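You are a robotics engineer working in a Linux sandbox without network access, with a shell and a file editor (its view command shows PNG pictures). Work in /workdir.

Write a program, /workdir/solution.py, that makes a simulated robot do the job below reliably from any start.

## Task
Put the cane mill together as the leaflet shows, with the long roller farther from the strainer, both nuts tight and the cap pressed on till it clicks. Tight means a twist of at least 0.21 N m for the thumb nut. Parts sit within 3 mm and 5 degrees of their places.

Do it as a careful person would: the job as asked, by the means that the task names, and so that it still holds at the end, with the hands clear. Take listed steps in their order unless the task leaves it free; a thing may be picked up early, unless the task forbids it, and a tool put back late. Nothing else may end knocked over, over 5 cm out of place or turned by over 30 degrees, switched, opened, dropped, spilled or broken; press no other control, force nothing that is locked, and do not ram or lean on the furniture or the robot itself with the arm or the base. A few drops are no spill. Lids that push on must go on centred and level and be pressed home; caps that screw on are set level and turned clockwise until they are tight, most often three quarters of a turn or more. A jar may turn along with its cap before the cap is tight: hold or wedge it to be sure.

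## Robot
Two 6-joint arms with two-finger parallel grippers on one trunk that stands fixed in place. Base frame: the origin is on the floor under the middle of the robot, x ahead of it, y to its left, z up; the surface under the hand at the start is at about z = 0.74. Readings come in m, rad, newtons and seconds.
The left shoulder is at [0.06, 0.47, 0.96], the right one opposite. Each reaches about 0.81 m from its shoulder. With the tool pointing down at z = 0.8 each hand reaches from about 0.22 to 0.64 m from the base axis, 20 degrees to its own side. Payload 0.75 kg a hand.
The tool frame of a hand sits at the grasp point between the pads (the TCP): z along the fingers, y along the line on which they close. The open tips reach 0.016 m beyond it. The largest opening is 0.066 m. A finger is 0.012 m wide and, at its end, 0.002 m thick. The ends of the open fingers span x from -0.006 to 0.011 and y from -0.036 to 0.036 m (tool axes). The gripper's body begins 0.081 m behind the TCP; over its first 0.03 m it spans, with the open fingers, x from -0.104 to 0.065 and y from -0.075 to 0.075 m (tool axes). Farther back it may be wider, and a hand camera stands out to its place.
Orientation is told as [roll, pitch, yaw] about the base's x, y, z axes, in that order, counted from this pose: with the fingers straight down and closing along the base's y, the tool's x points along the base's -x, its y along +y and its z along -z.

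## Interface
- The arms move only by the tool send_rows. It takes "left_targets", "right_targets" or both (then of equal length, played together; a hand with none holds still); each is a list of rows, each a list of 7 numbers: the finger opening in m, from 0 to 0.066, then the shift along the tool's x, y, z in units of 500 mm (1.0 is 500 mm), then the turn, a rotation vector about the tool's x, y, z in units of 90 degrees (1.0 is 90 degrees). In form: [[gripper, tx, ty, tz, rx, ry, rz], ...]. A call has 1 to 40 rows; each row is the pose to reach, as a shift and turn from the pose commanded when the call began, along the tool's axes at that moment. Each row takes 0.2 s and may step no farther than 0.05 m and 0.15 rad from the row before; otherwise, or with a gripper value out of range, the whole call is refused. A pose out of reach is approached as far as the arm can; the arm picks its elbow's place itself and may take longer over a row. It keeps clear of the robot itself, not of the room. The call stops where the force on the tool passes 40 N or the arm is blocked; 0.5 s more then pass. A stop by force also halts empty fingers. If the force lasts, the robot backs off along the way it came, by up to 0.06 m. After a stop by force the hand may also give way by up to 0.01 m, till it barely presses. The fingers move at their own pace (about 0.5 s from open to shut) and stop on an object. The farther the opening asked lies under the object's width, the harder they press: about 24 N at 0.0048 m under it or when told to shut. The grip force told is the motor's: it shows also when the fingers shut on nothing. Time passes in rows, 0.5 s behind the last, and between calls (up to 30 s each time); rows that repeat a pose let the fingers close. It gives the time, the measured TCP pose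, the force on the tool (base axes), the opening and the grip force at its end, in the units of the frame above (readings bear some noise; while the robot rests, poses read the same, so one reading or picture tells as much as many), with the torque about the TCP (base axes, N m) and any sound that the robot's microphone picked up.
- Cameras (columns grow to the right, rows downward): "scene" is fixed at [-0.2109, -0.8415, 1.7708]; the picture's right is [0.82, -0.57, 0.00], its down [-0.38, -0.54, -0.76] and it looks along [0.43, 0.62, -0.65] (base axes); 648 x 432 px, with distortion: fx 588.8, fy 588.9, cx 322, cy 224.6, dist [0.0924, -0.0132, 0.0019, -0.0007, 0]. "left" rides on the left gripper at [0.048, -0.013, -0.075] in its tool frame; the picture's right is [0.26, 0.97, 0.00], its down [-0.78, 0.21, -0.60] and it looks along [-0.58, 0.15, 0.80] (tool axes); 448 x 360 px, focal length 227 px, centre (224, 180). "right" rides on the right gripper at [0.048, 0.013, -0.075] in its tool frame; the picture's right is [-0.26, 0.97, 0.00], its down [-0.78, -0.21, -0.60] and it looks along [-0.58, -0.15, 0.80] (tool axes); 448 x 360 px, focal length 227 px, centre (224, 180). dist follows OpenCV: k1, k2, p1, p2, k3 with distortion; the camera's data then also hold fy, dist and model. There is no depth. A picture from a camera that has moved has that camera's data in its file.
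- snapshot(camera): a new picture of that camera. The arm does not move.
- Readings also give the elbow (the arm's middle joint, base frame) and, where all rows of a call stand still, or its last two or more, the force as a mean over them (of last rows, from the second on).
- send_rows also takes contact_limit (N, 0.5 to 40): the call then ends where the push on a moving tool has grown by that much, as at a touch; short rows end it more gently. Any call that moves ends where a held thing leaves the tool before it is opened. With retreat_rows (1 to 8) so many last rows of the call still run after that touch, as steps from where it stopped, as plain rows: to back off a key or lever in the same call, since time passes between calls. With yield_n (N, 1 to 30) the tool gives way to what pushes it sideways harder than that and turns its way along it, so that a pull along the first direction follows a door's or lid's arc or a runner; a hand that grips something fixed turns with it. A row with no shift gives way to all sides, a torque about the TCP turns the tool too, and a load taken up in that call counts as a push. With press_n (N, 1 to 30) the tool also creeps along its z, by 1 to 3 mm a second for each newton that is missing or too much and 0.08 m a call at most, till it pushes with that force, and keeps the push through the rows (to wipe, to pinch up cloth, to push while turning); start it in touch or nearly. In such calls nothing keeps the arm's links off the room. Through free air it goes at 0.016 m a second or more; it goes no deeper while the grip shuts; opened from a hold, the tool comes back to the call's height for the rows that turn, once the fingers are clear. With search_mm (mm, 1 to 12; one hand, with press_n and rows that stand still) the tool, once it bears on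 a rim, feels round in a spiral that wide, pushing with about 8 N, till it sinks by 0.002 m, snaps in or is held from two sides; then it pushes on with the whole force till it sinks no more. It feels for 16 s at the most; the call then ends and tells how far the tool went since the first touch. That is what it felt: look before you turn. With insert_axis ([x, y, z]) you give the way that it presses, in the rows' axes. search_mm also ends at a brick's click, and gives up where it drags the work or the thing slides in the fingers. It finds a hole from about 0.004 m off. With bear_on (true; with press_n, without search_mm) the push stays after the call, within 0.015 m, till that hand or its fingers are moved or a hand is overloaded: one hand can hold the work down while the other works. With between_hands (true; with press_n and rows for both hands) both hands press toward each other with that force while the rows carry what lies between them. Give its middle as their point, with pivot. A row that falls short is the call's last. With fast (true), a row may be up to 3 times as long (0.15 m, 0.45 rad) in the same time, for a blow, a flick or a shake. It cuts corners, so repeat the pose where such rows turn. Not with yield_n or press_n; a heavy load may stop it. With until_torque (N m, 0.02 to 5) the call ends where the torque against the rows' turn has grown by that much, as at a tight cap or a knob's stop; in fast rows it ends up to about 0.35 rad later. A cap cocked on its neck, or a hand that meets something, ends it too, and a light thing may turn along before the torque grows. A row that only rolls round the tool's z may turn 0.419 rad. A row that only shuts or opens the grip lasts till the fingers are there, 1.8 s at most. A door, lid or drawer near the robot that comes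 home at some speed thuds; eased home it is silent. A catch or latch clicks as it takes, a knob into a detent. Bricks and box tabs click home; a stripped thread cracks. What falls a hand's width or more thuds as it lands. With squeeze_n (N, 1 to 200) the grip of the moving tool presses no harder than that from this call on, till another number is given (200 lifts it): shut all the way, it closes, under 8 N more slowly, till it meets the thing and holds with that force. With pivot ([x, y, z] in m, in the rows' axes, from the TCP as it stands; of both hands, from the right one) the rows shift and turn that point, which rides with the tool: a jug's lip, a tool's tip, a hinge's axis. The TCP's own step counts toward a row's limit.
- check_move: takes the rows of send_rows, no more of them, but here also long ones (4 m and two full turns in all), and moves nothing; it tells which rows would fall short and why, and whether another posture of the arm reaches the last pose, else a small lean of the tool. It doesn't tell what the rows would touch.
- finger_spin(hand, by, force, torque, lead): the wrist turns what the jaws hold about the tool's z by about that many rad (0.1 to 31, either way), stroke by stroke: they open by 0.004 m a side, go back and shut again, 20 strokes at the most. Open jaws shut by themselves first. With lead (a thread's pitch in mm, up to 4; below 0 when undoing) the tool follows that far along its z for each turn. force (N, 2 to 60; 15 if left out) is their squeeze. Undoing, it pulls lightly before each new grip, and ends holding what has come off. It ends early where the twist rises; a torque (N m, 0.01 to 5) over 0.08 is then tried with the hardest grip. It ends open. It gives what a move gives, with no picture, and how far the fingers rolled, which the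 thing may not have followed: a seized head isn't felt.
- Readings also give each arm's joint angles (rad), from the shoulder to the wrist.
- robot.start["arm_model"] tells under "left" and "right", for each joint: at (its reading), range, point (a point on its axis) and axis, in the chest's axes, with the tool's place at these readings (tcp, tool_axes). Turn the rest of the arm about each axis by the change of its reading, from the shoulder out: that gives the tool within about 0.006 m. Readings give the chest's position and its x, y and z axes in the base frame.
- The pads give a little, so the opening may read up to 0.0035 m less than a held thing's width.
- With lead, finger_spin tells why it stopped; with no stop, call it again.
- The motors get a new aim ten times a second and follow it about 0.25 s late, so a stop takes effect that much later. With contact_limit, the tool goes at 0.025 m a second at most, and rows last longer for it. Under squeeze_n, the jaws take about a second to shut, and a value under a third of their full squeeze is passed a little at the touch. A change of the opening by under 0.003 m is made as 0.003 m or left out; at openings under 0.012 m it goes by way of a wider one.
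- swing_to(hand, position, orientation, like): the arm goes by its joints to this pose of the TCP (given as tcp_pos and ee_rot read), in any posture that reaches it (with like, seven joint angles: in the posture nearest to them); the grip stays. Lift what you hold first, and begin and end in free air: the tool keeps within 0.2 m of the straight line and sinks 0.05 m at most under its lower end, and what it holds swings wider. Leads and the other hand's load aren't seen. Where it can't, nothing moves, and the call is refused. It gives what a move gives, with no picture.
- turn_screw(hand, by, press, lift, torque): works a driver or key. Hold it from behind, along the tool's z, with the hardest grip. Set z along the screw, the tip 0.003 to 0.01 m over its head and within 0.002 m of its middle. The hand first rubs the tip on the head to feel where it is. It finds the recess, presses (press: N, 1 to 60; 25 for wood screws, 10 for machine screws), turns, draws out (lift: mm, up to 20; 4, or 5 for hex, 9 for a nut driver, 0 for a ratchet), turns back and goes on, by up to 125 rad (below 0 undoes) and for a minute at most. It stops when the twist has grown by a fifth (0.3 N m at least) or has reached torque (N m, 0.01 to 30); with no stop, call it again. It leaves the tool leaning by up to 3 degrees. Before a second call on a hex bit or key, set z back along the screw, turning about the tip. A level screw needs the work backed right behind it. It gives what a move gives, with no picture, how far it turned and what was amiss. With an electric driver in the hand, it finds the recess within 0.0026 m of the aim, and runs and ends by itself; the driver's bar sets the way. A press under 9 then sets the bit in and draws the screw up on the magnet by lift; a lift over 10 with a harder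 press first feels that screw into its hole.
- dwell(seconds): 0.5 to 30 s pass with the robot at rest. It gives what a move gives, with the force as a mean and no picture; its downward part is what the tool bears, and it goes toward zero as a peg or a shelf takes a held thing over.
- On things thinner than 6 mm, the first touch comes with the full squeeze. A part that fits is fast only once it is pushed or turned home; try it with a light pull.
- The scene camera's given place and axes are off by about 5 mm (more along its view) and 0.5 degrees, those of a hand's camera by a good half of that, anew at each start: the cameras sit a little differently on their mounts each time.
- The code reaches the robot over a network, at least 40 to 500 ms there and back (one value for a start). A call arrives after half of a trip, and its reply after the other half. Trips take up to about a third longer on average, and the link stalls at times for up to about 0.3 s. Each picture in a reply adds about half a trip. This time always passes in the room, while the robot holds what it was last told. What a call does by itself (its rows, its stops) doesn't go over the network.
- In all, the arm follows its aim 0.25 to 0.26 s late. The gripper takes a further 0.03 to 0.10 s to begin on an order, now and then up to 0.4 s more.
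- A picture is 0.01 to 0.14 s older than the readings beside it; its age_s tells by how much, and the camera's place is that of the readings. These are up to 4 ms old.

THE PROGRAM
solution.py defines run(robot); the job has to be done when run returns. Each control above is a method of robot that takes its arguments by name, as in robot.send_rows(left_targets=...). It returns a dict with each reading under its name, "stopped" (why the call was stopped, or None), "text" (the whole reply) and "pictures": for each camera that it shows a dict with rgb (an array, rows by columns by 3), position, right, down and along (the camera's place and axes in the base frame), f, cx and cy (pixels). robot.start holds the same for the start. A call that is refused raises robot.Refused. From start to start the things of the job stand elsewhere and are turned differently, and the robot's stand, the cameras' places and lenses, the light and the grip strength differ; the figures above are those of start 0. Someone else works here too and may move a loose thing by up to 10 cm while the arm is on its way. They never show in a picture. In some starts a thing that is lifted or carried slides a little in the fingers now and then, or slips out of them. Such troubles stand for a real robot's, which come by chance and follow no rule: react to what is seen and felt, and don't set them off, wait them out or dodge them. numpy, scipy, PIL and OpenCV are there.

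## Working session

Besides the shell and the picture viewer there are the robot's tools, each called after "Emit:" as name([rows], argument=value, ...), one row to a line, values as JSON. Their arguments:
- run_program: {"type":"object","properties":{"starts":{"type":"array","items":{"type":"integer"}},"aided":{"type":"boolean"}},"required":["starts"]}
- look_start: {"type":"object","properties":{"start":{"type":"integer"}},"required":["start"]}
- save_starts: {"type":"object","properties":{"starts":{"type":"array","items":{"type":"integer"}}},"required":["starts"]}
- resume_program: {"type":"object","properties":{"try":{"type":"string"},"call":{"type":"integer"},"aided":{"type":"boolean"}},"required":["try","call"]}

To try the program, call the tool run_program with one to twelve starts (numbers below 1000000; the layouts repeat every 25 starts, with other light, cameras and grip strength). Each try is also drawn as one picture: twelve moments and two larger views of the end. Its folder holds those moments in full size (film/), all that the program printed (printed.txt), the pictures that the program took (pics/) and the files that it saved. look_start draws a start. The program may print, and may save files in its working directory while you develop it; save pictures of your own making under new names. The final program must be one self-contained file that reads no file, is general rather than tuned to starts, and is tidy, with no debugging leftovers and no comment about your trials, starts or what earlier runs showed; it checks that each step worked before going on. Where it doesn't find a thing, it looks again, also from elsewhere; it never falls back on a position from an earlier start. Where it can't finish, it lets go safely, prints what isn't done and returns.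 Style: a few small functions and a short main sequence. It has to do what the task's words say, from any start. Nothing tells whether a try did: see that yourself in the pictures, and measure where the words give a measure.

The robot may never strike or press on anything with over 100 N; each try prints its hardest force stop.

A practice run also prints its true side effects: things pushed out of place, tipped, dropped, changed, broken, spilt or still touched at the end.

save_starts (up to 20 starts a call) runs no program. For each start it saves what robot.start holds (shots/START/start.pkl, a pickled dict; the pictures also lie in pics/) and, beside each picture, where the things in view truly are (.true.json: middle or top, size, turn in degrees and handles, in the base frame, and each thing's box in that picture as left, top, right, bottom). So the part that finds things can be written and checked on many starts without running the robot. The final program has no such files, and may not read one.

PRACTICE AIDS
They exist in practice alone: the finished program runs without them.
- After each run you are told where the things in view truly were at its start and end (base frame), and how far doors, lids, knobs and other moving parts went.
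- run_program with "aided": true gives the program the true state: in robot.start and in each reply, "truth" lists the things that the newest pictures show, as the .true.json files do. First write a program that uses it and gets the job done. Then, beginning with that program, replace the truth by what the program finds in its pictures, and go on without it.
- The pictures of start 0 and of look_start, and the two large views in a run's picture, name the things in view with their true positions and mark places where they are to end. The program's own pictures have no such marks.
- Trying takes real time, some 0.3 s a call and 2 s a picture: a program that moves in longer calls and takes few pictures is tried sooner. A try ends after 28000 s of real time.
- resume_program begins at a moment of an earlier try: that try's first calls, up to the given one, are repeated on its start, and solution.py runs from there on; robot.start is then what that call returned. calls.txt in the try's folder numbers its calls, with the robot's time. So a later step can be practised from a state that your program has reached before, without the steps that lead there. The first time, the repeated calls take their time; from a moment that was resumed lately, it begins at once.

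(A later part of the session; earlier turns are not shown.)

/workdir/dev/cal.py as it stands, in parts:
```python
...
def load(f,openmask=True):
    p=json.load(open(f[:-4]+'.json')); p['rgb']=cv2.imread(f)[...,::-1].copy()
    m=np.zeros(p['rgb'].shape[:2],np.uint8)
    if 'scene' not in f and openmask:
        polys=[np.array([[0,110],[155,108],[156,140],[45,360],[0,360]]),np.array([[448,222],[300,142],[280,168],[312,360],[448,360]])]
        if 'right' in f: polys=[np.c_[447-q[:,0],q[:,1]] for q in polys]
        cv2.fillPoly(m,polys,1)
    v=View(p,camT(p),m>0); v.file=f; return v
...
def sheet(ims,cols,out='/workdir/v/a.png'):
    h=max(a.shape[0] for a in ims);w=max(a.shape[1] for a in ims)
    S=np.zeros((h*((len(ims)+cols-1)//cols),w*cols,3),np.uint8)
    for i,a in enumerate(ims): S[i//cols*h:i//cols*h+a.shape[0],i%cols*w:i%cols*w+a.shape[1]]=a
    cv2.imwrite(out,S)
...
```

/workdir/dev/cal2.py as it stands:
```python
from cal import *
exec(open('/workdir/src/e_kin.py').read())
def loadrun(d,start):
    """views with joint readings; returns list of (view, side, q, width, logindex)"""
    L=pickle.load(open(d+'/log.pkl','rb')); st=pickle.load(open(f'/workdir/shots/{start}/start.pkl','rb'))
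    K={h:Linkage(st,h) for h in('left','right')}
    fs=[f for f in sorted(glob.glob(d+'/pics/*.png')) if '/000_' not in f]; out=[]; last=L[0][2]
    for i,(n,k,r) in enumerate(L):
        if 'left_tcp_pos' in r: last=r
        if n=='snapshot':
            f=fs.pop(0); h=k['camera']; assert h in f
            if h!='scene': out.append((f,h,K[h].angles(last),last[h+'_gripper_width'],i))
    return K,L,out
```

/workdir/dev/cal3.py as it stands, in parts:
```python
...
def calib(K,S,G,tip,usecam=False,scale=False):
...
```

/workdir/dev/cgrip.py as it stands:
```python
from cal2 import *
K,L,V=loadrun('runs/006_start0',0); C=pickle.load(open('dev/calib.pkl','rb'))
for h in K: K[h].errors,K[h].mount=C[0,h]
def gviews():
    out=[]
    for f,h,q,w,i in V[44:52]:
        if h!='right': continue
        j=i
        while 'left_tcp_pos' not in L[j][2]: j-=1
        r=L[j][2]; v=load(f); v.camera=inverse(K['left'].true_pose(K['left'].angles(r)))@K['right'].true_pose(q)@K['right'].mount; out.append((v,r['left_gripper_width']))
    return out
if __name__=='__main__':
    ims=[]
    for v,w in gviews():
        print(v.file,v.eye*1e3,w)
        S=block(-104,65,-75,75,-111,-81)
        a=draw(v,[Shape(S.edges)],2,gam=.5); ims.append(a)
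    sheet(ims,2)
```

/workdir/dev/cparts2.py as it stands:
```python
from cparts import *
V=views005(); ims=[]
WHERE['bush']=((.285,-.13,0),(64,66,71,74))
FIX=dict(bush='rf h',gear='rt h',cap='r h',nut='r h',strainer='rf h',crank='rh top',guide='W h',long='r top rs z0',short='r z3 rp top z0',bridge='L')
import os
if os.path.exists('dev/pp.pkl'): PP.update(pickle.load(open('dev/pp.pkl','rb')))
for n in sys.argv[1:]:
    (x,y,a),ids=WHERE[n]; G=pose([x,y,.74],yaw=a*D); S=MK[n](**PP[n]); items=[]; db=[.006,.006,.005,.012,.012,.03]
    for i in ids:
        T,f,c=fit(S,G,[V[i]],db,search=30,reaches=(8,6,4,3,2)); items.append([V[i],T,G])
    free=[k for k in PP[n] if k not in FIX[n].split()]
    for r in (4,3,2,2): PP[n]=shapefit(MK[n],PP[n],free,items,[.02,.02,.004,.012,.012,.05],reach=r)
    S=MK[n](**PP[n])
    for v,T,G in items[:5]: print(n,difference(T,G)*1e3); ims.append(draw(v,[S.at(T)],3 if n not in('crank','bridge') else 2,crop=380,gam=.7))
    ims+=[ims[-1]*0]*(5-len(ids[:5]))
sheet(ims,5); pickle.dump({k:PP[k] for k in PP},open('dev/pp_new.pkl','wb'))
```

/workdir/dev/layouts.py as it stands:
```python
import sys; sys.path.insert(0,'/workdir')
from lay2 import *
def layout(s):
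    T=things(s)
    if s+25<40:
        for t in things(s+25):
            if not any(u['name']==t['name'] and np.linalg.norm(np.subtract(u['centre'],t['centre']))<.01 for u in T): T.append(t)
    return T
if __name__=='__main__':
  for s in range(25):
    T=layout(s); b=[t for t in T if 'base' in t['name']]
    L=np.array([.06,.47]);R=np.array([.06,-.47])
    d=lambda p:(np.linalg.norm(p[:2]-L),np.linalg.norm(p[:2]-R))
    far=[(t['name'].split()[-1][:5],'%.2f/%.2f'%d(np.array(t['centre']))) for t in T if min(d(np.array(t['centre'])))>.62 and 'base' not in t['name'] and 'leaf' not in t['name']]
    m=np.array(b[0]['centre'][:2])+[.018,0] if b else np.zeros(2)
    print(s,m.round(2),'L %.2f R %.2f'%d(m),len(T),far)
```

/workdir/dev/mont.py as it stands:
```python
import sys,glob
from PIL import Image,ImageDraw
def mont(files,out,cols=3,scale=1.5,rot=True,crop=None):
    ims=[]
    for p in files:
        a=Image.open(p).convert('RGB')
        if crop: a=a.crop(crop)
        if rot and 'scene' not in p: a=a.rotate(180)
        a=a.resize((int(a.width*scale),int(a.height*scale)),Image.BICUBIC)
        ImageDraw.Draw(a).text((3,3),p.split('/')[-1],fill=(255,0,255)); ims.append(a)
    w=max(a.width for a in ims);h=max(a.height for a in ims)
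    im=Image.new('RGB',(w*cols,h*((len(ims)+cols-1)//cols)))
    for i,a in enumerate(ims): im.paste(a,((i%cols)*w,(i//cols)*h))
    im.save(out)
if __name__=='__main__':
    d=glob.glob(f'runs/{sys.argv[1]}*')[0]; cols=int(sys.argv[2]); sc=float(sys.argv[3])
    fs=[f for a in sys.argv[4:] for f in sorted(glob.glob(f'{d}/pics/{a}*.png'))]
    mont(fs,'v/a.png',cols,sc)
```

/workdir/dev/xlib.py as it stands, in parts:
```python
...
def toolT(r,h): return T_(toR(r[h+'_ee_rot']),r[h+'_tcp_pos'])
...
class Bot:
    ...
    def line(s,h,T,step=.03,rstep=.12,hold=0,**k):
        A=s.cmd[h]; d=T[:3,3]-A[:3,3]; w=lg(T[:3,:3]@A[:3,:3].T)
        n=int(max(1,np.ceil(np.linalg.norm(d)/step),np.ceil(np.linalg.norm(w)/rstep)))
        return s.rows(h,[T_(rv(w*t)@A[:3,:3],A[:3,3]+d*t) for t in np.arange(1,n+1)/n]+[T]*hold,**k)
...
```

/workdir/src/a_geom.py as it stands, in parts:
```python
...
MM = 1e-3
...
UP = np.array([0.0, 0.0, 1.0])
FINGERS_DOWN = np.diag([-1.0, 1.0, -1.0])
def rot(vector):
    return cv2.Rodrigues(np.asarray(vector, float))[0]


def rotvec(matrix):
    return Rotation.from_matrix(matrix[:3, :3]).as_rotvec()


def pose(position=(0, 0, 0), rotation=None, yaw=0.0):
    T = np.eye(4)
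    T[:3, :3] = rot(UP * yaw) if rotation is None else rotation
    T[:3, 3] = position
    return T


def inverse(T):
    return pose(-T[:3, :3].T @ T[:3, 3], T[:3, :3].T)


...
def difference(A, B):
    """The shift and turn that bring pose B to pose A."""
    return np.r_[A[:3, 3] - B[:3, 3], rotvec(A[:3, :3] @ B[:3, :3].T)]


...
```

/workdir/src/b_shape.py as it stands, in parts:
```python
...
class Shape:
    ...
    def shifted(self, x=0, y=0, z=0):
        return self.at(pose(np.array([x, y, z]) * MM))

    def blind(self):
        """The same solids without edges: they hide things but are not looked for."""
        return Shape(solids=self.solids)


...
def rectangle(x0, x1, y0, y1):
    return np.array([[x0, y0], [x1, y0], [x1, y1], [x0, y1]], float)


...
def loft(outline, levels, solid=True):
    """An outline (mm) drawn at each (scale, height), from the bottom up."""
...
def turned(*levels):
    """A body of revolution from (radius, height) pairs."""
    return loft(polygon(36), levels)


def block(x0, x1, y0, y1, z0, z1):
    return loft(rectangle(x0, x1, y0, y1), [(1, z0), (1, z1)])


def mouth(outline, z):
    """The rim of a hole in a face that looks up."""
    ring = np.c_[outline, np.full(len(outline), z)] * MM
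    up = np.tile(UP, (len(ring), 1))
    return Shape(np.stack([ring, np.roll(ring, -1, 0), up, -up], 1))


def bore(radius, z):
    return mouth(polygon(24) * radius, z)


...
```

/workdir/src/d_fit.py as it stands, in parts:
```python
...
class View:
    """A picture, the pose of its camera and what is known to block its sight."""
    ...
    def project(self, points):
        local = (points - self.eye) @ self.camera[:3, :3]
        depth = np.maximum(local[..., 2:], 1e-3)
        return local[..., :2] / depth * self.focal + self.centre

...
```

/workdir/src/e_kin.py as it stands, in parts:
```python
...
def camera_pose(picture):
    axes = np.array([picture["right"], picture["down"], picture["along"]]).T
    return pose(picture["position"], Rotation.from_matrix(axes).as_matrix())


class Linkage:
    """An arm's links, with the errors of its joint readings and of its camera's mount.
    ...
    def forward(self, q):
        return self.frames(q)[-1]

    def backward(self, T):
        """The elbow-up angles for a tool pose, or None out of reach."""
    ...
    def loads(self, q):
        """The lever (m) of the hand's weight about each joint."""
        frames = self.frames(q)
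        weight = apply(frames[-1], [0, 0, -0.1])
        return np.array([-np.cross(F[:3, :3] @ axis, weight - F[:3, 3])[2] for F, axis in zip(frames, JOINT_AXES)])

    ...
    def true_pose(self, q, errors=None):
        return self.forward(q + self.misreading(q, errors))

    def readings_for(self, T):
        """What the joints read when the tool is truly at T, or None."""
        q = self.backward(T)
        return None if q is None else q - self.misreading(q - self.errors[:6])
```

```bash
cd /workdir
cat > build.py <<'E'
import sys,glob
parts=[open(f).read() for f in sorted(glob.glob('/workdir/src/*.py'))]
for n in sys.argv[1:]: parts.append('\n\n'+open(f'/workdir/dev/{n}.py').read())
open('/workdir/solution.py','w').write(''.join(parts))
compile(''.join(parts),'solution.py','exec')
E
cat > dev/rec.py <<'E'
import pickle, time, traceback, os
np.set_printoptions(precision=1, suppress=True, linewidth=200)
class Recorder:
    def __init__(s, robot):
        s.robot, s.start, s.Refused = robot, robot.start, robot.Refused
        s.log = [('start', {}, s.slim(robot.start))]; s.truth = robot.start.get('truth', []); s.last = robot.start
    def slim(s, r):
        d = {a: b for a, b in r.items() if a != 'pictures'}
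        d['pictures'] = {c: {a: b for a, b in p.items() if a != 'rgb'} for c, p in r['pictures'].items()}
        return d
    def __getattr__(s, n):
        def call(**k):
            r = getattr(s.robot, n)(**k)
            s.log.append((n, k, s.slim(r))); s.truth = r.get('truth', s.truth)
            if 'left_tcp_pos' in r: s.last = r
            return r
        return call
    def save(s): pickle.dump(s.log, open('log.pkl', 'wb'))
def run(robot):
    r = Recorder(robot); t = time.time()
    try: experiment(r)
    except Exception: traceback.print_exc()
    r.save(); print('calls', len(r.log), 'real s', round(time.time() - t))
E
cat > src/c_parts.py <<'E'
# ---------------------------------------------------------------- the mill and its parts (mm)

def square(half):
    return rectangle(-half, half, -half, half)


def star(n, radii, phases):
    angles = (np.arange(n)[:, None] + phases) * 2 * np.pi / n
    return np.c_[(radii * np.cos(angles)).ravel(), (radii * np.sin(angles)).ravel()]


def pair(shape, y):
    return shape.shifted(y=y) + shape.shifted(y=-y)


def toward_robot(shape, y, z):
    return shape.at(pose([0, y * MM, z * MM], rot([0, -np.pi / 2, 0])))


def roller_shape(square_end):
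    return (turned((7, 0), (7, 17), (23, 17), (23, 79), (7.3, 79), (7.3, 105.5))
            + loft(square(5.3), [(1, 105.5), (1, square_end)]))


SEAT_Y, POST_Y = 27.1, 92.4
BASE = (block(-75, 58, -114.8, 114.8, 0, 34.1) + block(-75, 58, -114.8, 114.8, 34.1, 39.3).blind()
        + loft(rectangle(-75, 58, -114.8, 114.8), [(1, 34.1), (1, 44.7)], solid=False)
        + (block(-75, -73, -114.8, 114.8, 39.3, 44.7) + block(56, 58, -114.8, 114.8, 39.3, 44.7)
           + pair(block(-75, 58, -1, 1, 39.3, 44.7), 113.8)).blind()
        + bore(16.9, 39.3).shifted(-46.5, -72.4) + toward_robot(turned((4.8, 75), (4.8, 97)), -72.4, 25.3)
        + pair(turned((19.1, 39.3), (19.1, 53.8)) + bore(13.4, 53.8), SEAT_Y)
        + pair(turned((2.8, 39.3), (2.8, 52.3), (1.4, 54.3)).shifted(-51.1), SEAT_Y)
        + pair(turned((8.9, 39.3), (8.9, 132.4), (3.8, 132.4), (3.8, 156.5), (2.8, 157.5)), POST_Y))
SHAPES = {
    "bush": turned((10, 0), (11.5, 2), (11.5, 12), (15, 12), (15, 19)) + bore(8.7, 19),
    "strainer": (turned((13.3, 0), (16, 12), (20.4, 12), (20.4, 14.6)) + bore(14.7, 14.6)
                 + turned((6, 26.2), (6, 39), (5, 40))),
    "long roller": roller_shape(143.6) + turned((2.4, 143.6), (2.4, 155)),
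    "short roller": roller_shape(127.5),
    "guide": (block(-12.9, 16.9, -37, 37, 0, 2.5) + block(13.2, 16.9, -25.9, 25.9, 2.5, 80) + pair(bore(3.5, 2.5), SEAT_Y)
              + toward_robot(turned((16.6, -13.2), (20.3, 2.8)), 0, 54.6)),
    "bridge": block(-24, 24, -110, 110, 0, 10) + pair(bore(11.8, 10), SEAT_Y) + pair(bore(4.2, 10), POST_Y),
    "nut": (loft(star(10, [14.5, 15.2], [0, 0.5]), [(1, 5.5), (1, 16)], solid=False)
            + turned((14.5, 0), (14.5, 16)).blind() + bore(4.3, 16)),
    "gear": (loft(star(12, [21.3, 30.2, 30.2, 21.3], [-0.32, -0.094, 0.094, 0.32]), [(1, 0), (1, 9.5)], solid=False)
             + turned((22, 0), (22, 9.5)).blind() + turned((13, 9.5), (13, 22)) + mouth(square(5.7), 22)),
    "crank": (turned((13.3, 0), (13.3, 15.6)) + mouth(square(5.7), 15.6) + block(12, 114.5, -8.4, 8.4, 0, 7)
              + turned((8.7, 7), (10.7, 11), (10.7, 50.5), (7, 58)).shifted(108.3)),
    "cap": turned((12, 0), (12, 16.5)),
}


E
cat > src/f_arm.py <<'E'

# ---------------------------------------------------------------- moving an arm

OPEN = 0.066
ROW_SHIFT, ROW_TURN, MOST_ROWS = 0.049, 0.147, 40


class Setback(Exception):
    """A step did not go as meant."""


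class Arm(Linkage):
    """Moves the tool to true poses, allowing for the slack that friction leaves in each joint."""

    def __init__(self, robot, side):
        super().__init__(robot.start, side)
        self.robot, self.opening = robot, OPEN
        self.read(robot.start)
        self.heading, self.wanted, self.aim = np.zeros(6), self.q, self.q

    def read(self, reply):
        self.reply, self.q = reply, self.angles(reply)
        self.width = reply[self.side + "_gripper_width"]

    @property
    def tool(self):
        return self.true_pose(self.q)

    def slack(self, q, heading):
        """How far the joints stay from their aim while they turn this way."""
        lever = self.loads(q)
        middle = np.array([0, 0.044 * lever[1], 0.018 * lever[2], 0, 0.001, 0])
        return middle - 0.85 * heading * np.array([0.0035, 0.002 + 0.042 * lever[1], 0.009, 0.0045, 0.005, 0.0055])

    def steps(self, start, end, pace):
        """Joint angles from start to end, no more than a part of a row's length apart."""
        gap = difference(self.forward(end), self.forward(start))
        count = max(np.linalg.norm(gap[:3]) / ROW_SHIFT, np.linalg.norm(gap[3:]) / ROW_TURN, *np.abs(end - start) / 0.2) / pace
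        count = int(count) + 1
        while True:
            angles = np.linspace(start, end, count + 1)
            poses = [self.forward(q) for q in angles]
            gaps = np.array([difference(a, b) for a, b in zip(poses, poses[1:])]).reshape(-1, 2, 3)
            if np.all(np.linalg.norm(gaps, axis=2) < [ROW_SHIFT, ROW_TURN]):
                return list(angles[1:])
            count += 1

    def send(self, aims, openings, **options):
        origin = inverse(self.forward(self.aim))
        shifts = [origin @ self.forward(aim) for aim in aims]
        rows = [[opening, *T[:3, 3] / 0.5, *rotvec(T) / (np.pi / 2)] for opening, T in zip(openings, shifts)]
        self.read(self.robot.send_rows(**{self.side + "_targets": np.array(rows, float).tolist()}, **options))
        self.aim, self.opening = aims[-1], openings[-1]
        return self.reply["stopped"]

    def follow(self, path, opening=None, pace=0.8, free=True, **options):
        """Goes through joint readings. In free air, the readings at the end correct the aim."""
        aims, opening = [self.aim], self.opening if opening is None else opening
        for q in path:
            turn = q - self.wanted
            self.heading = np.where(np.abs(turn) > 0.0005, np.sign(turn), self.heading)
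            taut = self.wanted - self.slack(self.wanted, self.heading)
            if np.abs(taut - aims[-1]).max() > 0.012:
                aims += self.steps(aims[-1], taut, 1.0)
            aims += self.steps(aims[-1], q - self.slack(q, self.heading), pace)
            self.wanted = q
        for first in range(1, len(aims), MOST_ROWS):
            batch = aims[first:first + MOST_ROWS]
            stopped = self.send(batch, [opening] * len(batch), **options)
            if stopped:
                self.heading = np.zeros(6)
                break
        if free or stopped:
            self.wanted, self.aim = self.q, self.q - self.slack(self.q, self.heading)
        return stopped

    def grip(self, opening, rows=3):
        self.send([self.aim] * rows, [opening] * rows)

    def look(self):
        picture = self.robot.snapshot(camera=self.side)["pictures"][self.side]
        return self.view(picture)

    def view(self, picture):
        told = self.backward(camera_pose(picture) @ inverse(self.given_mount))
        q = self.q if told is None or np.abs(told - self.q).max() > 0.05 else (told + self.q) / 2
        view = View(picture, self.true_pose(q) @ self.mount)
        view.q = q
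        return view
E
cat > dev/x5.py <<'E'
import base64
def ori(a,tilt,spin=0): return rot([0,0,a])@rot([0,-tilt,0])@rot([0,0,spin])@FINGERS_DOWN
def experiment(robot):
    print(os.getcwd(), os.path.exists('/workdir/dev/calib.pkl'))
    L,R=Arm(robot,'left'),Arm(robot,'right')
    for a in (L,R): a.errors,a.mount=[np.array(x) for x in CAL[a.side]]
    def go(a,T,n=1,**k):
        q=a.readings_for(T)
        for i in range(n):
            st=a.follow([q],**k); print(len(robot.log),a.side,st,'err',difference(a.tool,T)*1e3,(a.q-q)*1e3)
    go(R,pose([.3,-.35,1.0],ori(.5,.3)),2)
    c=np.array([.30,.10,.93])
    def camat(eye,Rt): return pose(np.array(eye)-Rt@R.mount[:3,3],Rt)
    go(L,pose(c,ori(0,0)),2)
    for sp in (0,-np.pi/2,-np.pi,np.pi/2):
        go(L,pose(c,ori(sp,0)))
        if sp==0: go(R,camat(c+[0,-.25,.05],ori(np.pi/2-.15,1.25)),2)
        R.look()
        if sp in(0,-np.pi/2):
            L.grip(0,4); R.look(); L.look(); L.grip(OPEN,4)
    go(L,pose([.3,.0,1.0],ori(-np.pi/2,1.3))); R.look()
    go(L,pose([.3,.35,1.05],ori(0,0)))
    # stiffness on the table
    p=np.array([.40,-.13,.80]); O=ori(.8,.4)
    go(R,pose(p+[0,-.05,.2],O)); R.grip(0); go(R,pose(p,O),3)
    for z in (.77,.76,.755,.75,.745,.74,.73,.72,.71,.73,.75,.77):
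        st=R.follow([R.readings_for(pose([*p[:2],z],O))],free=False,pace=.3); print(z,st,(R.tool[:3,3]-[*p[:2],0])*1e3,R.reply['right_wrist_force'])
    go(R,pose([*p[:2],.79],O)); go(R,pose([*p[:2],.775],O),2)
    ax=(R.tool[:3,:3].T@-UP).tolist()
    R.send([R.aim]*20,[0]*20,press_n=10,insert_axis=ax); print(R.reply['text'][:400],R.tool[:3,3]*1e3,R.reply['right_wrist_force'])
    R.send([R.aim]*2,[0]*2); print(R.tool[:3,3]*1e3,R.reply['right_wrist_force'])
    R.wanted=R.q; R.aim=R.q
    go(R,pose([*p[:2],.79],O),2); go(R,pose([*p[:2],.775],O))
    st=R.follow([R.readings_for(pose([*p[:2],.72],O))],contact_limit=6); print(R.reply['text'][:400],R.tool[:3,3]*1e3,R.reply['right_wrist_force'])
    go(R,pose([*p[:2],.79],O),2)
E
python - <<'E'
import pickle
C=pickle.load(open('/workdir/dev/calib.pkl','rb'))
open('/workdir/dev/cal0.py','w').write('CAL='+repr({h:(C[0,h][0].tolist(),C[0,h][1].tolist()) for h in('left','right')})+'\n')
exec(open('/workdir/src/a_geom.py').read()); exec(open('/workdir/src/e_kin.py').read())
st=pickle.load(open('/workdir/shots/0/start.pkl','rb')); L,R=Linkage(st,'left'),Linkage(st,'right')
def ori(a,tilt,spin=0): return rot([0,0,a])@rot([0,-tilt,0])@rot([0,0,spin])@FINGERS_DOWN
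c=np.array([.30,.10,.93]); Rt=ori(np.pi/2-.15,1.25)
print(R.backward(pose(c+[0,-.25,.05]-Rt@R.mount[:3,3],Rt)))
for sp in (0,-np.pi/2,-np.pi,np.pi/2): print(L.backward(pose(c,ori(sp,0))))
print(L.backward(pose([.3,.0,1.0],ori(-np.pi/2,1.3))), c+[0,-.25,.05]-Rt@R.mount[:3,3])
E
```

```text
[ 0.73797039  0.09545684  2.15553817  1.91978778  0.69087276 -2.26297682]
[-0.99505803  0.33894509  1.54867088  0.          1.25397668 -0.99505803]
[-0.99505803  0.33894509  1.54867088  0.          1.25397668  0.5757383 ]
[-0.99505803  0.33894509  1.54867088  0.          1.25397668  2.14653462]
[-0.99505803  0.33894509  1.54867088  0.          1.25397668 -2.56585436]
[-0.85729919  0.24184941  1.98795003 -1.92695745  0.73806599  2.26430052] [ 0.32577678 -0.06667051  1.00144984]
```

```bash
cd /workdir && sed -i 's/pose(\[.3,.0,1.0\],ori(-np.pi\/2,1.3))/pose([.3,.04,1.0],ori(-np.pi\/2,1.45))/' dev/x5.py && python build.py rec cal0 x5 && echo ok
```

```text
ok
```

Emit:
run_program(starts=[0], aided=true)

```text
start 0: the program ran to its end; ended at 99 s after 53 calls; force stops 5, the hardest at 62 N; side effects: none; picture: runs/007_start0/film.png
truly, at the start (base frame, m): bronze bush middle [0.279, 0.368, 0.75], turned 166.0 degrees; bronze bush middle [0.26, 0.181, 0.75], turned 149.0 degrees; bronze bush middle [0.309, 0.099, 0.75], turned -133.0 degrees; bronze bush middle [0.314, -0.17, 0.75], turned 37.0 degrees; juice strainer middle [0.602, 0.102, 0.76], turned 83.0 degrees; feed guide middle [0.264, -0.047, 0.78], turned -53.0 degrees; long roller middle [0.364, 0.448, 0.818], turned 58.0 degrees; mill gear middle [0.473, -0.22, 0.751], turned 153.0 degrees; short roller middle [0.476, 0.466, 0.804], turned -76.0 degrees; mill gear middle [0.312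, -0.312, 0.751], turned -151.0 degrees; mill bridge middle [0.447, 0.295, 0.745], turned -90.0 degrees; mill crank middle [0.483, -0.418, 0.769], turned -38.0 degrees; thumb nut middle [0.35, 0.249, 0.748], turned -100.0 degrees; thumb nut middle [0.598, -0.006, 0.748], turned -81.0 degrees; shaft cap middle [0.482, -0.304, 0.748], turned 124.0 degrees; cane mill base middle [0.452, 0.0, 0.82], turned -90.0 degrees
truly, at the end (base frame, m): bronze bush middle [0.279, 0.368, 0.75], turned 166.0 degrees; bronze bush middle [0.26, 0.181, 0.75], turned 149.0 degrees; bronze bush middle [0.309, 0.099, 0.75], turned -133.0 degrees; juice strainer middle [0.602, 0.102, 0.76], turned 83.0 degrees; feed guide middle [0.264, -0.047, 0.78], turned -53.0 degrees; long roller middle [0.364, 0.448, 0.818], turned 58.0 degrees; mill gear middle [0.473, -0.22, 0.751], turned 153.0 degrees; short roller middle [0.476, 0.466, 0.804], turned -76.0 degrees; mill gear middle [0.312, -0.312, 0.751], turned -151.0 degrees; mill bridge middle [0.447, 0.295, 0.745], turned -90.0 degrees; mill crank middle [0.483, -0.418, 0.769], turned -38.0 degrees; thumb nut middle [0.35, 0.249, 0.748], turned -100.0 degrees; thumb nut middle [0.598, -0.006, 0.748], turned -81.0 degrees; shaft cap middle [0.482, -0.304, 0.748], turned 124.0 degrees; cane mill base middle [0.452, 0.0, 0.82], turned -90.0 degrees; roller holder middle [0.53, 0.275, 0.752], turned -90.0 degrees
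nd): the force on the tool passed its limit at 62 N (the readings are from after the stop); the commanded pose is now the measured one [  8.5  -4.6 755.3] [-1.9, -3.3, 4.3]
0.72 stopped in row 4 (right hand): the force on the tool passed its limit at 52 N (the readings are from after the stop); the commanded pose is now the measured one [  8.6  -4.6 754.4] [-0.2, -1.4, 5.4]
0.71 stopped in row 5 (right hand): the force on the tool passed its limit at 50 N (the readings are from after the stop); the commanded pose is now the measured one [  9.4  -4.3 754.6] [-4.0, -4.2, 7.9]
0.73 stopped in row 3 (right hand): the force on the tool passed its limit at 49 N (the readings are from after the stop); the commanded pose is now the measured one [  9.7  -4.1 754.7] [-2.0, -2.8, 7.2]
0.75 None [  8.7  -3.9 755.1] [-0.1, -9.1, 8.8]
0.77 None [ -1.6  -1.6 766.4] [3.9, 4.2, -4.1]
44 right None err [-2.6 -0.3 -2.7 -7.9  3.2  1.9] [  5.1   3.8   2.7 -12.4   1.2  13.3]
45 right None err [ 2.   0.7  2.9  4.7 -8.2 -1.3] [-0.9 -4.9 -1.2 -7.6 -3.1  6.7]
46 right None err [-1.8  0.5 -1.4  0.2  3.9  8.7] [  1.1   2.1   1.8  18.4  -1.1 -23.3]
time_s: 90.2
left_tcp_pos: [0.305, 0.3555, 1.0547]
left_ee_rot: [0.017, 0.004, -0.064]
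left_wrist_force: [-0.5, -0.1, 0.3]
left_mean force: [-0.02, -0.1, 0.04]
left_wrist_torque: [0.0, 0.03, 0.01]
left_gripper_width: 0.0659
left_gripper_force: 0.2
left_joint angles: [0.447, -0.286, 0.0, 1.892, -0.014, 1.546, 0.382]
left_elbow: [0.035, 0.4821, 1.2649]
right_tcp_pos: [0.397, -0.126, 0.7582]
right_ee [ 396.6 -130.8  754.9] [-7.7, -6.1, 16.8]
[ 396.5 -130.9  754.8] [-6.5, -5.3, 14.2]
49 right None err [ 0.3 -1.6 -5.6 -5.5  2.8 -3.1] [-1.9 12.8 -0.3 -6.4 -6.8  6.3]
50 right None err [-0.6  1.9  1.9 -0.3 -3.4  2.3] [  5.1  -3.2  -2.3 -10.4   3.2  11.3]
51 right None err [ 1.3 -1.2  1.9  0.9 -0.8 -2.8] [-3.9 -4.9  0.8  1.4  2.9 -2.3]
time_s: 96.8
left_tcp_pos: [0.305, 0.3555, 1.0547]
left_ee_rot: [0.017, 0.004, -0.064]
left_wrist_force: [-0.2, 0.2, 0.2]
left_wrist_torque: [0.01, 0.0, 0.01]
left_gripper_width: 0.0659
left_gripper_force: 0.0
left_joint angles: [0.447, -0.286, 0.0, 1.892, -0.014, 1.546, 0.382]
left_elbow: [0.035, 0.4821, 1.2649]
right_tcp_pos: [0.4029, -0.1255, 0.7725]
right_ee_rot: [-0.009, -0.405, 0.815]
right_ [ 402.4 -130.2  768.9] [1.2, -1.8, -0.3]
53 right None err [-2.9  0.9 -3.5 -6.5  8.7  5. ] [ 5.1  7.8 -2.3  3.6  5.2 -2.7]
54 right None err [ 0.5 -0.4  0.5 -0.3 -0.6 -2.4] [-0.9 -1.2 -0.3 -3.4  1.2  4.3]
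calls 54 real s 74
```

```bash
cd /workdir && grep -v -E '^(left_|right_|time_s)' runs/007_start0/printed.txt | head -42 | cut -c1-250; python - <<'E'
import pickle,numpy as np
L=pickle.load(open('/workdir/runs/007_start0/log.pkl','rb'))
for i in (46,47,51,52):
    n,k,r=L[i]; print(i,n,{a:b for a,b in k.items() if 'targets' not in a},len(k.get('right_targets',[])),r['stopped'],[ (a,b) for a,b in r.items() if not a.startswith(('left','right','chest','truth','pict','text'))], r['right_tcp_pos'], r['right_wrist_force'])
print([l for l in L[46][2]['text'].split('\n') if not l.startswith(('left','right_j','truth'))])
E
python dev/mont.py 007 4 1.05 '0[0-3]*_right'
```

```text
/workdir/runs/007_start0 True
2 right None err [  1.5  -0.6   6.   16.3 -17.1  -1.8] [-11.9 -14.8  -5.   11.6  -2.3 -13.1]
3 right None err [-2.1 -0.4  1.1 10.3 -6.4 -1.6] [ -2.9 -14.8   9.    7.6  -4.3  -3.1]
4 left None err [  2.7   0.2   7.7  -7.9 -13.6  -0.3] [  2.2 -12.7  -7.5   7.5   6.3   0.3]
5 left None err [-0.9 -1.6 -0.5 -4.8  2.   3.3] [-1.8  1.3 -0.5 -4.5 -3.7 -3.7]
6 left None err [ 0.2  0.8 -1.4  4.7 -5.3 -5.4] [-1.8  0.3  4.5  7.5 -3.7  1.3]
7 right None err [ -0.4  -0.2  -3.9 -11.2   4.    4.6] [ -0.6   6.1  -1.  -14.   -1.2   8.3]
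8 right None err [-0.3  0.4 -2.4 -4.3  1.4 -0.6] [ 2.4  4.1  1.   3.  -3.2 -3.7]
14 left None err [ 0.1 -1.   4.1 -9.8  2.2  6. ] [ 2.2 -5.7 -5.5 -7.5  4.3 -1.5]
20 left None err [ 0.4  0.3 -5.   9.1 -4.7 -4.5] [-2.8  8.3  4.5  9.5 -7.7 -1.3]
22 left None err [ 0.8 -0.4  2.8 -3.   6.6  3.4] [  4.2   0.3 -10.5  -7.5  11.3   3.1]
24 left None err [-1.5  0.3 -3.1  9.2 -3.5 -1.5] [-2.6  1.1  4.6  2.  -5.4  6.2]
26 left None err [  0.7  -0.2  -1.4 -12.9   6.4  -4.3] [ 11.3   2.5   2.6 -14.5  -4.9  16.4]
27 right None err [-0.7 -0.8 -0.4  9.4  7.2 -2.5] [-5.8 -3.2  5.9 15.3 -2.7 -7.8]
29 right None err [ 2.5  0.5  2.4  0.5 -4.2 -2.3] [-1.9 -1.4 -7.2 -7.1  5.4  6. ]
30 right None err [-1.1  0.5 -0.8 -3.6  0.2  4.1] [ 3.1  1.6 -0.2 -5.1  1.4  3. ]
31 right None err [-0.1  0.3 -0.8  5.1  1.6  2.6] [ -1.9   1.6   1.8  16.9  -5.6 -18. ]
0.77 None [  0.9  -0.5 771.5] [1.4, 1.0, 1.8]
0.76 None [  2.4  -1.2 764.7] [-6.5, -12.5, 10.2]
0.755 None [  4.7  -1.7 761.6] [-5.4, -10.6, 11.5]
0.75 None [  6.2  -2.7 757.3] [-6.4, -15.0, 13.6]
0.745 None [  7.2  -3.3 755.5] [-9.2, -18.6, 21.0]
0.74 stopped in row 1 (right hand): the force on the tool passed its limit at 44 N (the readings are from after the stop); the commanded pose is now the measured one [  8.6  -4.2 755.7] [0.0, -1.4, 0.6]
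0.73 stopped in row 3 (right hand): the force on the tool passed its limit at 62 N (the readings are from after the stop); the commanded pose is now the measured one [  8.5  -4.6 755.3] [-1.9, -3.3, 4.3]
0.72 stopped in row 4 (right hand): the force on the tool passed its limit at 52 N (the readings are from after the stop); the commanded pose is now the measured one [  8.6  -4.6 754.4] [-0.2, -1.4, 5.4]
0.71 stopped in row 5 (right hand): the force on the tool passed its limit at 50 N (the readings are from after the stop); the commanded pose is now the measured one [  9.4  -4.3 754.6] [-4.0, -4.2, 7.9]
0.73 stopped in row 3 (right hand): the force on the tool passed its limit at 49 N (the readings are from after the stop); the commanded pose is now the measured one [  9.7  -4.1 754.7] [-2.0, -2.8, 7.2]
0.75 None [  8.7  -3.9 755.1] [-0.1, -9.1, 8.8]
0.77 None [ -1.6  -1.6 766.4] [3.9, 4.2, -4.1]
44 right None err [-2.6 -0.3 -2.7 -7.9  3.2  1.9] [  5.1   3.8   2.7 -12.4   1.2  13.3]
45 right None err [ 2.   0.7  2.9  4.7 -8.2 -1.3] [-0.9 -4.9 -1.2 -7.6 -3.1  6.7]
46 right None err [-1.8  0.5 -1.4  0.2  3.9  8.7] [  1.1   2.1   1.8  18.4  -1.1 -23.3]
[ 396.5 -130.9  754.8] [-6.5, -5.3, 14.2]
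49 right None err [ 0.3 -1.6 -5.6 -5.5  2.8 -3.1] [-1.9 12.8 -0.3 -6.4 -6.8  6.3]
50 right None err [-0.6  1.9  1.9 -0.3 -3.4  2.3] [  5.1  -3.2  -2.3 -10.4   3.2  11.3]
51 right None err [ 1.3 -1.2  1.9  0.9 -0.8 -2.8] [-3.9 -4.9  0.8  1.4  2.9 -2.3]
53 right None err [-2.9  0.9 -3.5 -6.5  8.7  5. ] [ 5.1  7.8 -2.3  3.6  5.2 -2.7]
54 right None err [ 0.5 -0.4  0.5 -0.3 -0.6 -2.4] [-0.9 -1.2 -0.3 -3.4  1.2  4.3]
calls 54 real s 74
46 send_rows {'press_n': 10, 'insert_axis': [0.3870501787345787, -0.0029998768863474684, 0.9220537727704373]} 20 None [('stopped', None), ('time_s', 90.2), ('stops so far', '5, the hardest at 62 N')] [0.397, -0.126, 0.7582] [-7.7, -6.1, 16.8]
47 send_rows {} 2 None [('stopped', None), ('time_s', 91.4), ('stops so far', '5, the hardest at 62 N')] [0.397, -0.126, 0.7582] [-6.5, -5.3, 14.2]
51 send_rows {'contact_limit': 6} 3 stopped in row 2 (right hand): the force on the tool changed by as much as was asked; the commanded pose now lies on the row's line, as far along as the tool got [('stopped', "stopped in row 2 (right hand): the force on the tool changed by as much as was asked; the commanded pose now lies on the row's line, as far along as the tool got"), ('time_s', 96.8), ('stops so far', '5, the hardest at 62 N'), ('stopped in row 2 (right hand)', "the force on the tool changed by as much as was asked; the commanded pose now lies on the row's line, as far along as the tool got")] [0.4029, -0.1255, 0.7725] [1.2, -1.8, -0.3]
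52 send_rows {} 2 None [('stopped', None), ('time_s', 98.0), ('stops so far', '5, the hardest at 62 N')] [0.3984, -0.1246, 0.791] [4.6, 4.0, -3.0]
['time_s: 90.2', 'right_tcp_pos: [0.397, -0.126, 0.7582]', 'right_ee_rot: [-0.007, -0.396, 0.825]', 'right_wrist_force: [-7.7, -6.1, 16.8]', 'right_mean force: [-4.31, -3.71, 11.48]', 'right_wrist_torque: [-0.11, 0.11, -0.01]', 'right_gripper_width: 0.0', 'right_gripper_force: 0.1', 'right_elbow: [0.212, -0.3159, 1.1759]', "right joints allow a turn about the tool's z of: [3.142, -2.967]", 'chest position: [-0.0005, -0.0002, 0.9601]', 'chest axes: [[1.0, 0.0, 0.0004], [0.0, 1.0, 0.0001], [-0.0004, -0.0001, 1.0]]', 'stops so far: 5, the hardest at 62 N']
```

View /workdir/v/a.png

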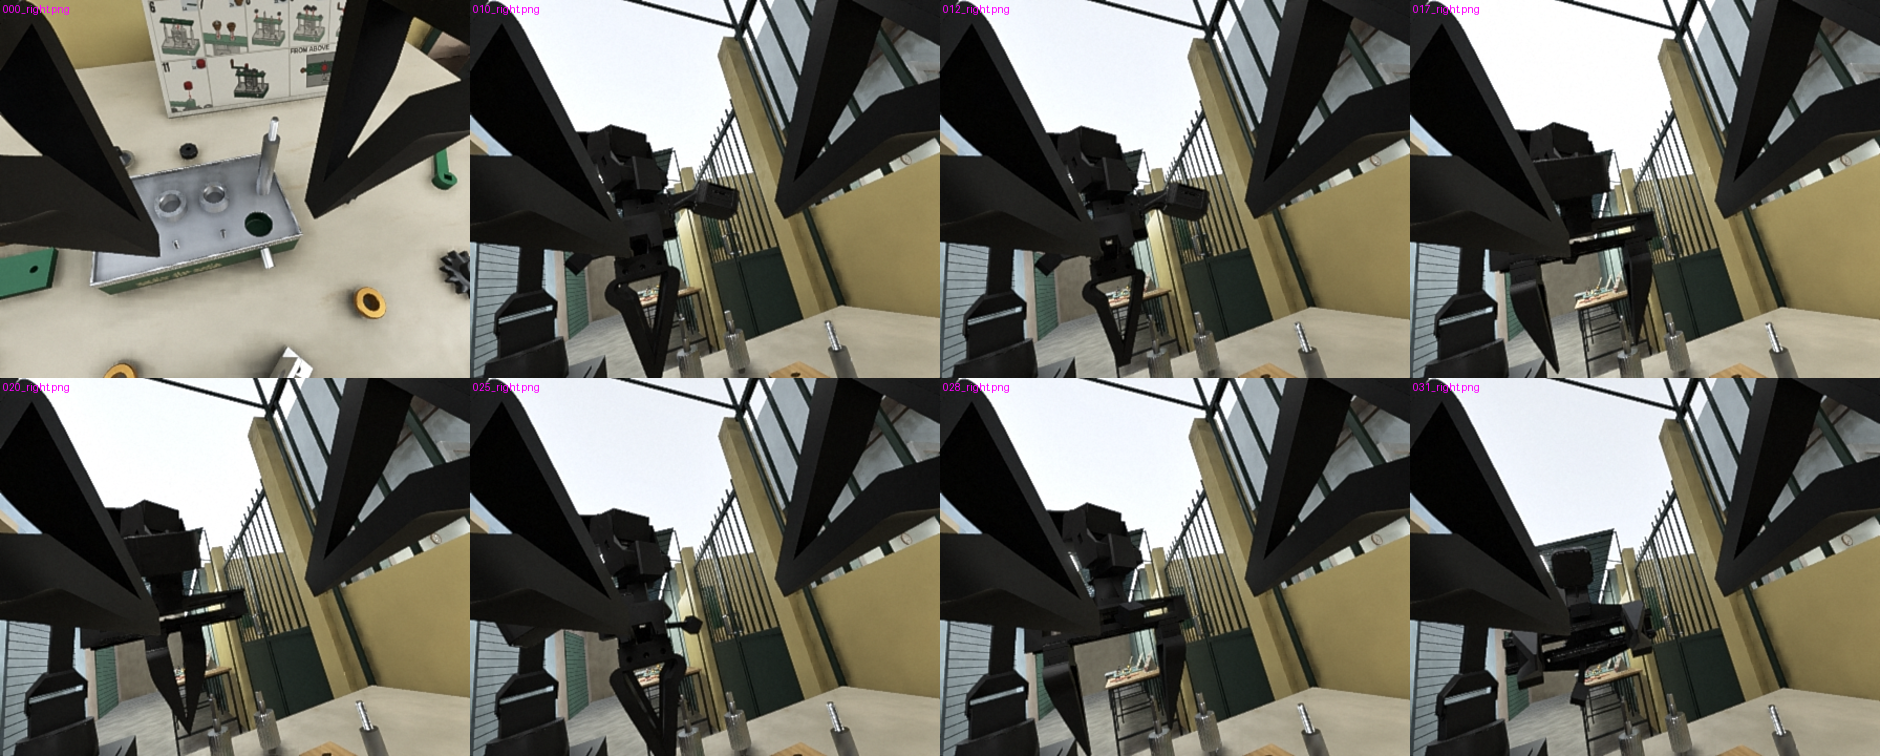

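```bash
cd /workdir && cat > dev/an4.py <<'E'
from cal2 import *
from xlib import toolT
K,L,V=loadrun('runs/007_start0',0)
for h in K:
    k=K[h]; C=toolT(L[0][2],h); pc=k.backward(C); pq=k.angles(L[0][2])
    for i,(n,a,r) in enumerate(L):
        if n=='send_rows' and h+'_targets' in a:
            w=np.array(a[h+'_targets'][-1]); C=C@pose(w[1:4]*.5,rot(w[4:]*np.pi/2)); c=k.backward(C); q=k.angles(r); q2=k.backward(toolT(r,h))
            if i<33: print(h[0],i+1,len(a[h+'_targets']),'dc',np.round((c-pc)*1e3),'dq',np.round((q-pq)*1e3),'e',np.round((q-c)*1e3),'pose-q',np.round((q2-q)*1e3),'p%.2f'%q[4])
            pc,pq=c,q
E
python dev/an4.py | sed 's/\. / /g; s/\.\]/]/g; s/  */ /g'
```

```text
l 4 7 dc [-324 368 -59 28 -318 -256] dq [-319 357 -54 31 -307 -251] e [ 5 -12 6 2 12 5] pose-q [-1 0 2 1 -3 -1] p1.29
l 5 2 dc [ -2 13 23 -15 -6 -0] dq [ -4 14 7 -12 -10 -4] e [ 3 -11 -10 6 8 1] pose-q [ 0 1 -1 0 -1 1] p1.28
l 6 2 dc [ 8 -36 0 12 12 13] dq [ 0 -1 5 12 0 5] e [-5 25 -5 5 -4 -7] pose-q [ 0 1 -0 1 1 -1] p1.28
l 10 4 dc [0 0 0 0 0 0] dq [ 2 -4 4 2 1 2] e [-3 21 -1 7 -3 -5] pose-q [-0 -0 0 1 0 -2] p1.28
l 13 4 dc [0 0 0 0 0 0] dq [ 0 -2 0 -3 6 0] e [-3 19 -1 4 3 -5] pose-q [ 0 1 1 0 -2 0] p1.28
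l 14 15 dc [ 2 -0 -20 -15 4 1569] dq [ 2 0 -14 -14 1 1566] e [-3 19 5 5 0 -9] pose-q [ 2 0 -0 -2 -0 -0] p1.29
l 16 4 dc [0 0 0 0 0 0] dq [ 2 -1 -2 -2 2 3] e [-1 18 3 3 2 -6] pose-q [ 0 -1 1 -1 -3 -1] p1.29
l 19 4 dc [0 0 0 0 0 0] dq [ 0 0 -2 0 0 2] e [-1 18 1 3 2 -4] pose-q [ 1 -1 1 0 -1 -1] p1.29
l 20 15 dc [ -8 41 21 15 -13 1572] dq [ -7 15 14 19 -14 1566] e [ 1 -8 -6 7 1 -10] pose-q [-0 1 1 0 2 -0] p1.27
l 22 34 dc [ 9 -43 -21 -17 17 -4721] dq [ 7 -8 -15 -17 19 -4708] e [-2 27 -1 7 4 3] pose-q [ 0 -1 0 0 0 -0] p1.29
l 24 33 dc [ 223 -108 621 -2087 -305 5065] dq [ 221 -114 614 -2086 -312 5057] e [-4 22 -8 9 -4 -5] pose-q [ 1 1 -0 -1 0 -0] p0.98
l 26 28 dc [ 311 -512 -249 2102 566 -2960] dq [ 318 -520 -232 2079 564 -2941] e [ 3 14 10 -14 -5 14] pose-q [ 0 1 -0 0 -1 0] p1.54
r 2 10 dc [ -529 -1189 1424 -20 -576 -1027] dq [ -538 -1183 1417 -5 -572 -1035] e [-8 6 -6 16 3 -8] pose-q [ 1 -1 1 -0 -1 0] p1.07
r 3 2 dc [ 17 35 5 -10 11 21] dq [ 9 0 14 -4 -2 10] e [-16 -29 3 22 -10 -19] pose-q [-0 -1 2 0 -2 0] p1.07
r 7 17 dc [ 275 580 -130 1901 -385 -2210] dq [ 286 588 -120 1871 -368 -2185] e [ -5 -22 13 -8 7 6] pose-q [ 0 1 -1 1 -0 2] p0.70
r 8 2 dc [ 1 -38 16 14 10 -8] dq [ 3 -2 2 17 -2 -12] e [-3 14 -1 -5 -4 2] pose-q [ 0 1 -0 4 2 -3] p0.70
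r 27 15 dc [ -60 -35 -415 -1863 249 2122] dq [ -59 -38 -393 -1841 246 2107] e [ -2 11 20 17 -7 -12] pose-q [-1 -0 -0 2 -2 -2] p0.94
r 28 3 dc [0 0 0 0 0 0] dq [-2 -2 -9 -5 4 1] e [ -4 9 11 12 -3 -11] pose-q [-0 1 -1 1 -2 -0] p0.95
r 29 7 dc [ 102 456 141 -55 -559 115] dq [ 102 426 124 -54 -550 117] e [ -4 -20 -6 13 6 -9] pose-q [-0 -0 -1 4 0 -3] p0.40
r 30 1 dc [ 2 1 7 15 -5 -15] dq [ 5 3 7 2 -4 -3] e [ -1 -19 -6 0 7 3] pose-q [ 0 1 -0 -3 -3 3] p0.39
r 31 2 dc [ -9 -37 0 5 -1 -3] dq [ -5 0 2 22 -7 -21] e [ 3 18 -4 18 2 -15] pose-q [-1 1 0 2 -1 -1] p0.39
r 32 3 dc [ 7 106 2 -23 -71 26] dq [ 1 68 0 -22 -66 24] e [ -3 -20 -6 19 6 -17] pose-q [ 1 1 1 -0 -1 0] p0.32
r 33 2 dc [ -0 25 -16 8 -24 -10] dq [ -3 19 -5 -2 -12 0] e [ -5 -27 5 9 19 -7] pose-q [-1 1 0 5 -2 -3] p0.31
```

```bash
cd /workdir && cat > dev/cgrip2.py <<'E'
from cgrip import *
import cgrip
def views7():
    K2,L2,V2=loadrun('runs/007_start0',0); out=[]
    for f,h,q,w,i in V2:
        if h!='right': continue
        j=i
        while 'left_tcp_pos' not in L2[j][2]: j-=1
        r=L2[j][2]; v=load(f,False); v.camera=inverse(K['left'].true_pose(K['left'].angles(r)))@K['right'].true_pose(q)@K['right'].mount; out.append((v,r['left_gripper_width']))
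    return out
def ortho(v,plane,at,rng=((-120,120),(-210,30)),s=3.4):
    u,w=np.meshgrid(np.arange(rng[0][0],rng[0][1],1/s),np.arange(rng[1][0],rng[1][1],1/s)); c=np.full_like(u,at)
    P={'y':np.stack([u,c,w],-1),'x':np.stack([c,u,w],-1),'z':np.stack([u,w,c],-1)}[plane]*MM
    px=v.project(P).astype(np.float32); a=cv2.remap((255*(v.rgb[...,::-1]/255.)**.4).astype(np.uint8),px[...,0],px[...,1],cv2.INTER_CUBIC)
    for g in range(-200,200,20):
        x=int((g-rng[0][0])*s); y=int((g-rng[1][0])*s)
        cv2.line(a,(x,0),(x,2000),(0,0,255) if g==0 else (255,200,0),1); cv2.line(a,(0,y),(2000,y),(0,0,255) if g==0 else (255,200,0),1)
        cv2.putText(a,str(g),(x+2,12),0,.4,(0,0,200)); cv2.putText(a,str(g),(2,y-2),0,.4,(0,0,200))
    cv2.putText(a,f'{plane}={at} eye {np.round(v.eye*1e3)}',(40,40),0,.6,(0,0,255),2)
    return a
if __name__=='__main__':
    G=views7()
    sheet([ortho(G[1][0],'y',-8,s=3),ortho(G[4][0],'y',20,s=3),ortho(G[3][0],'x',0,s=3),ortho(G[5][0],'x',10,s=3),ortho(G[6][0],'z',-85,((-120,120),(-120,120)),s=3),ortho(G[0][0],'y',-45,s=3)],3)
E
python dev/cgrip2.py
```

```text
(no output)
```

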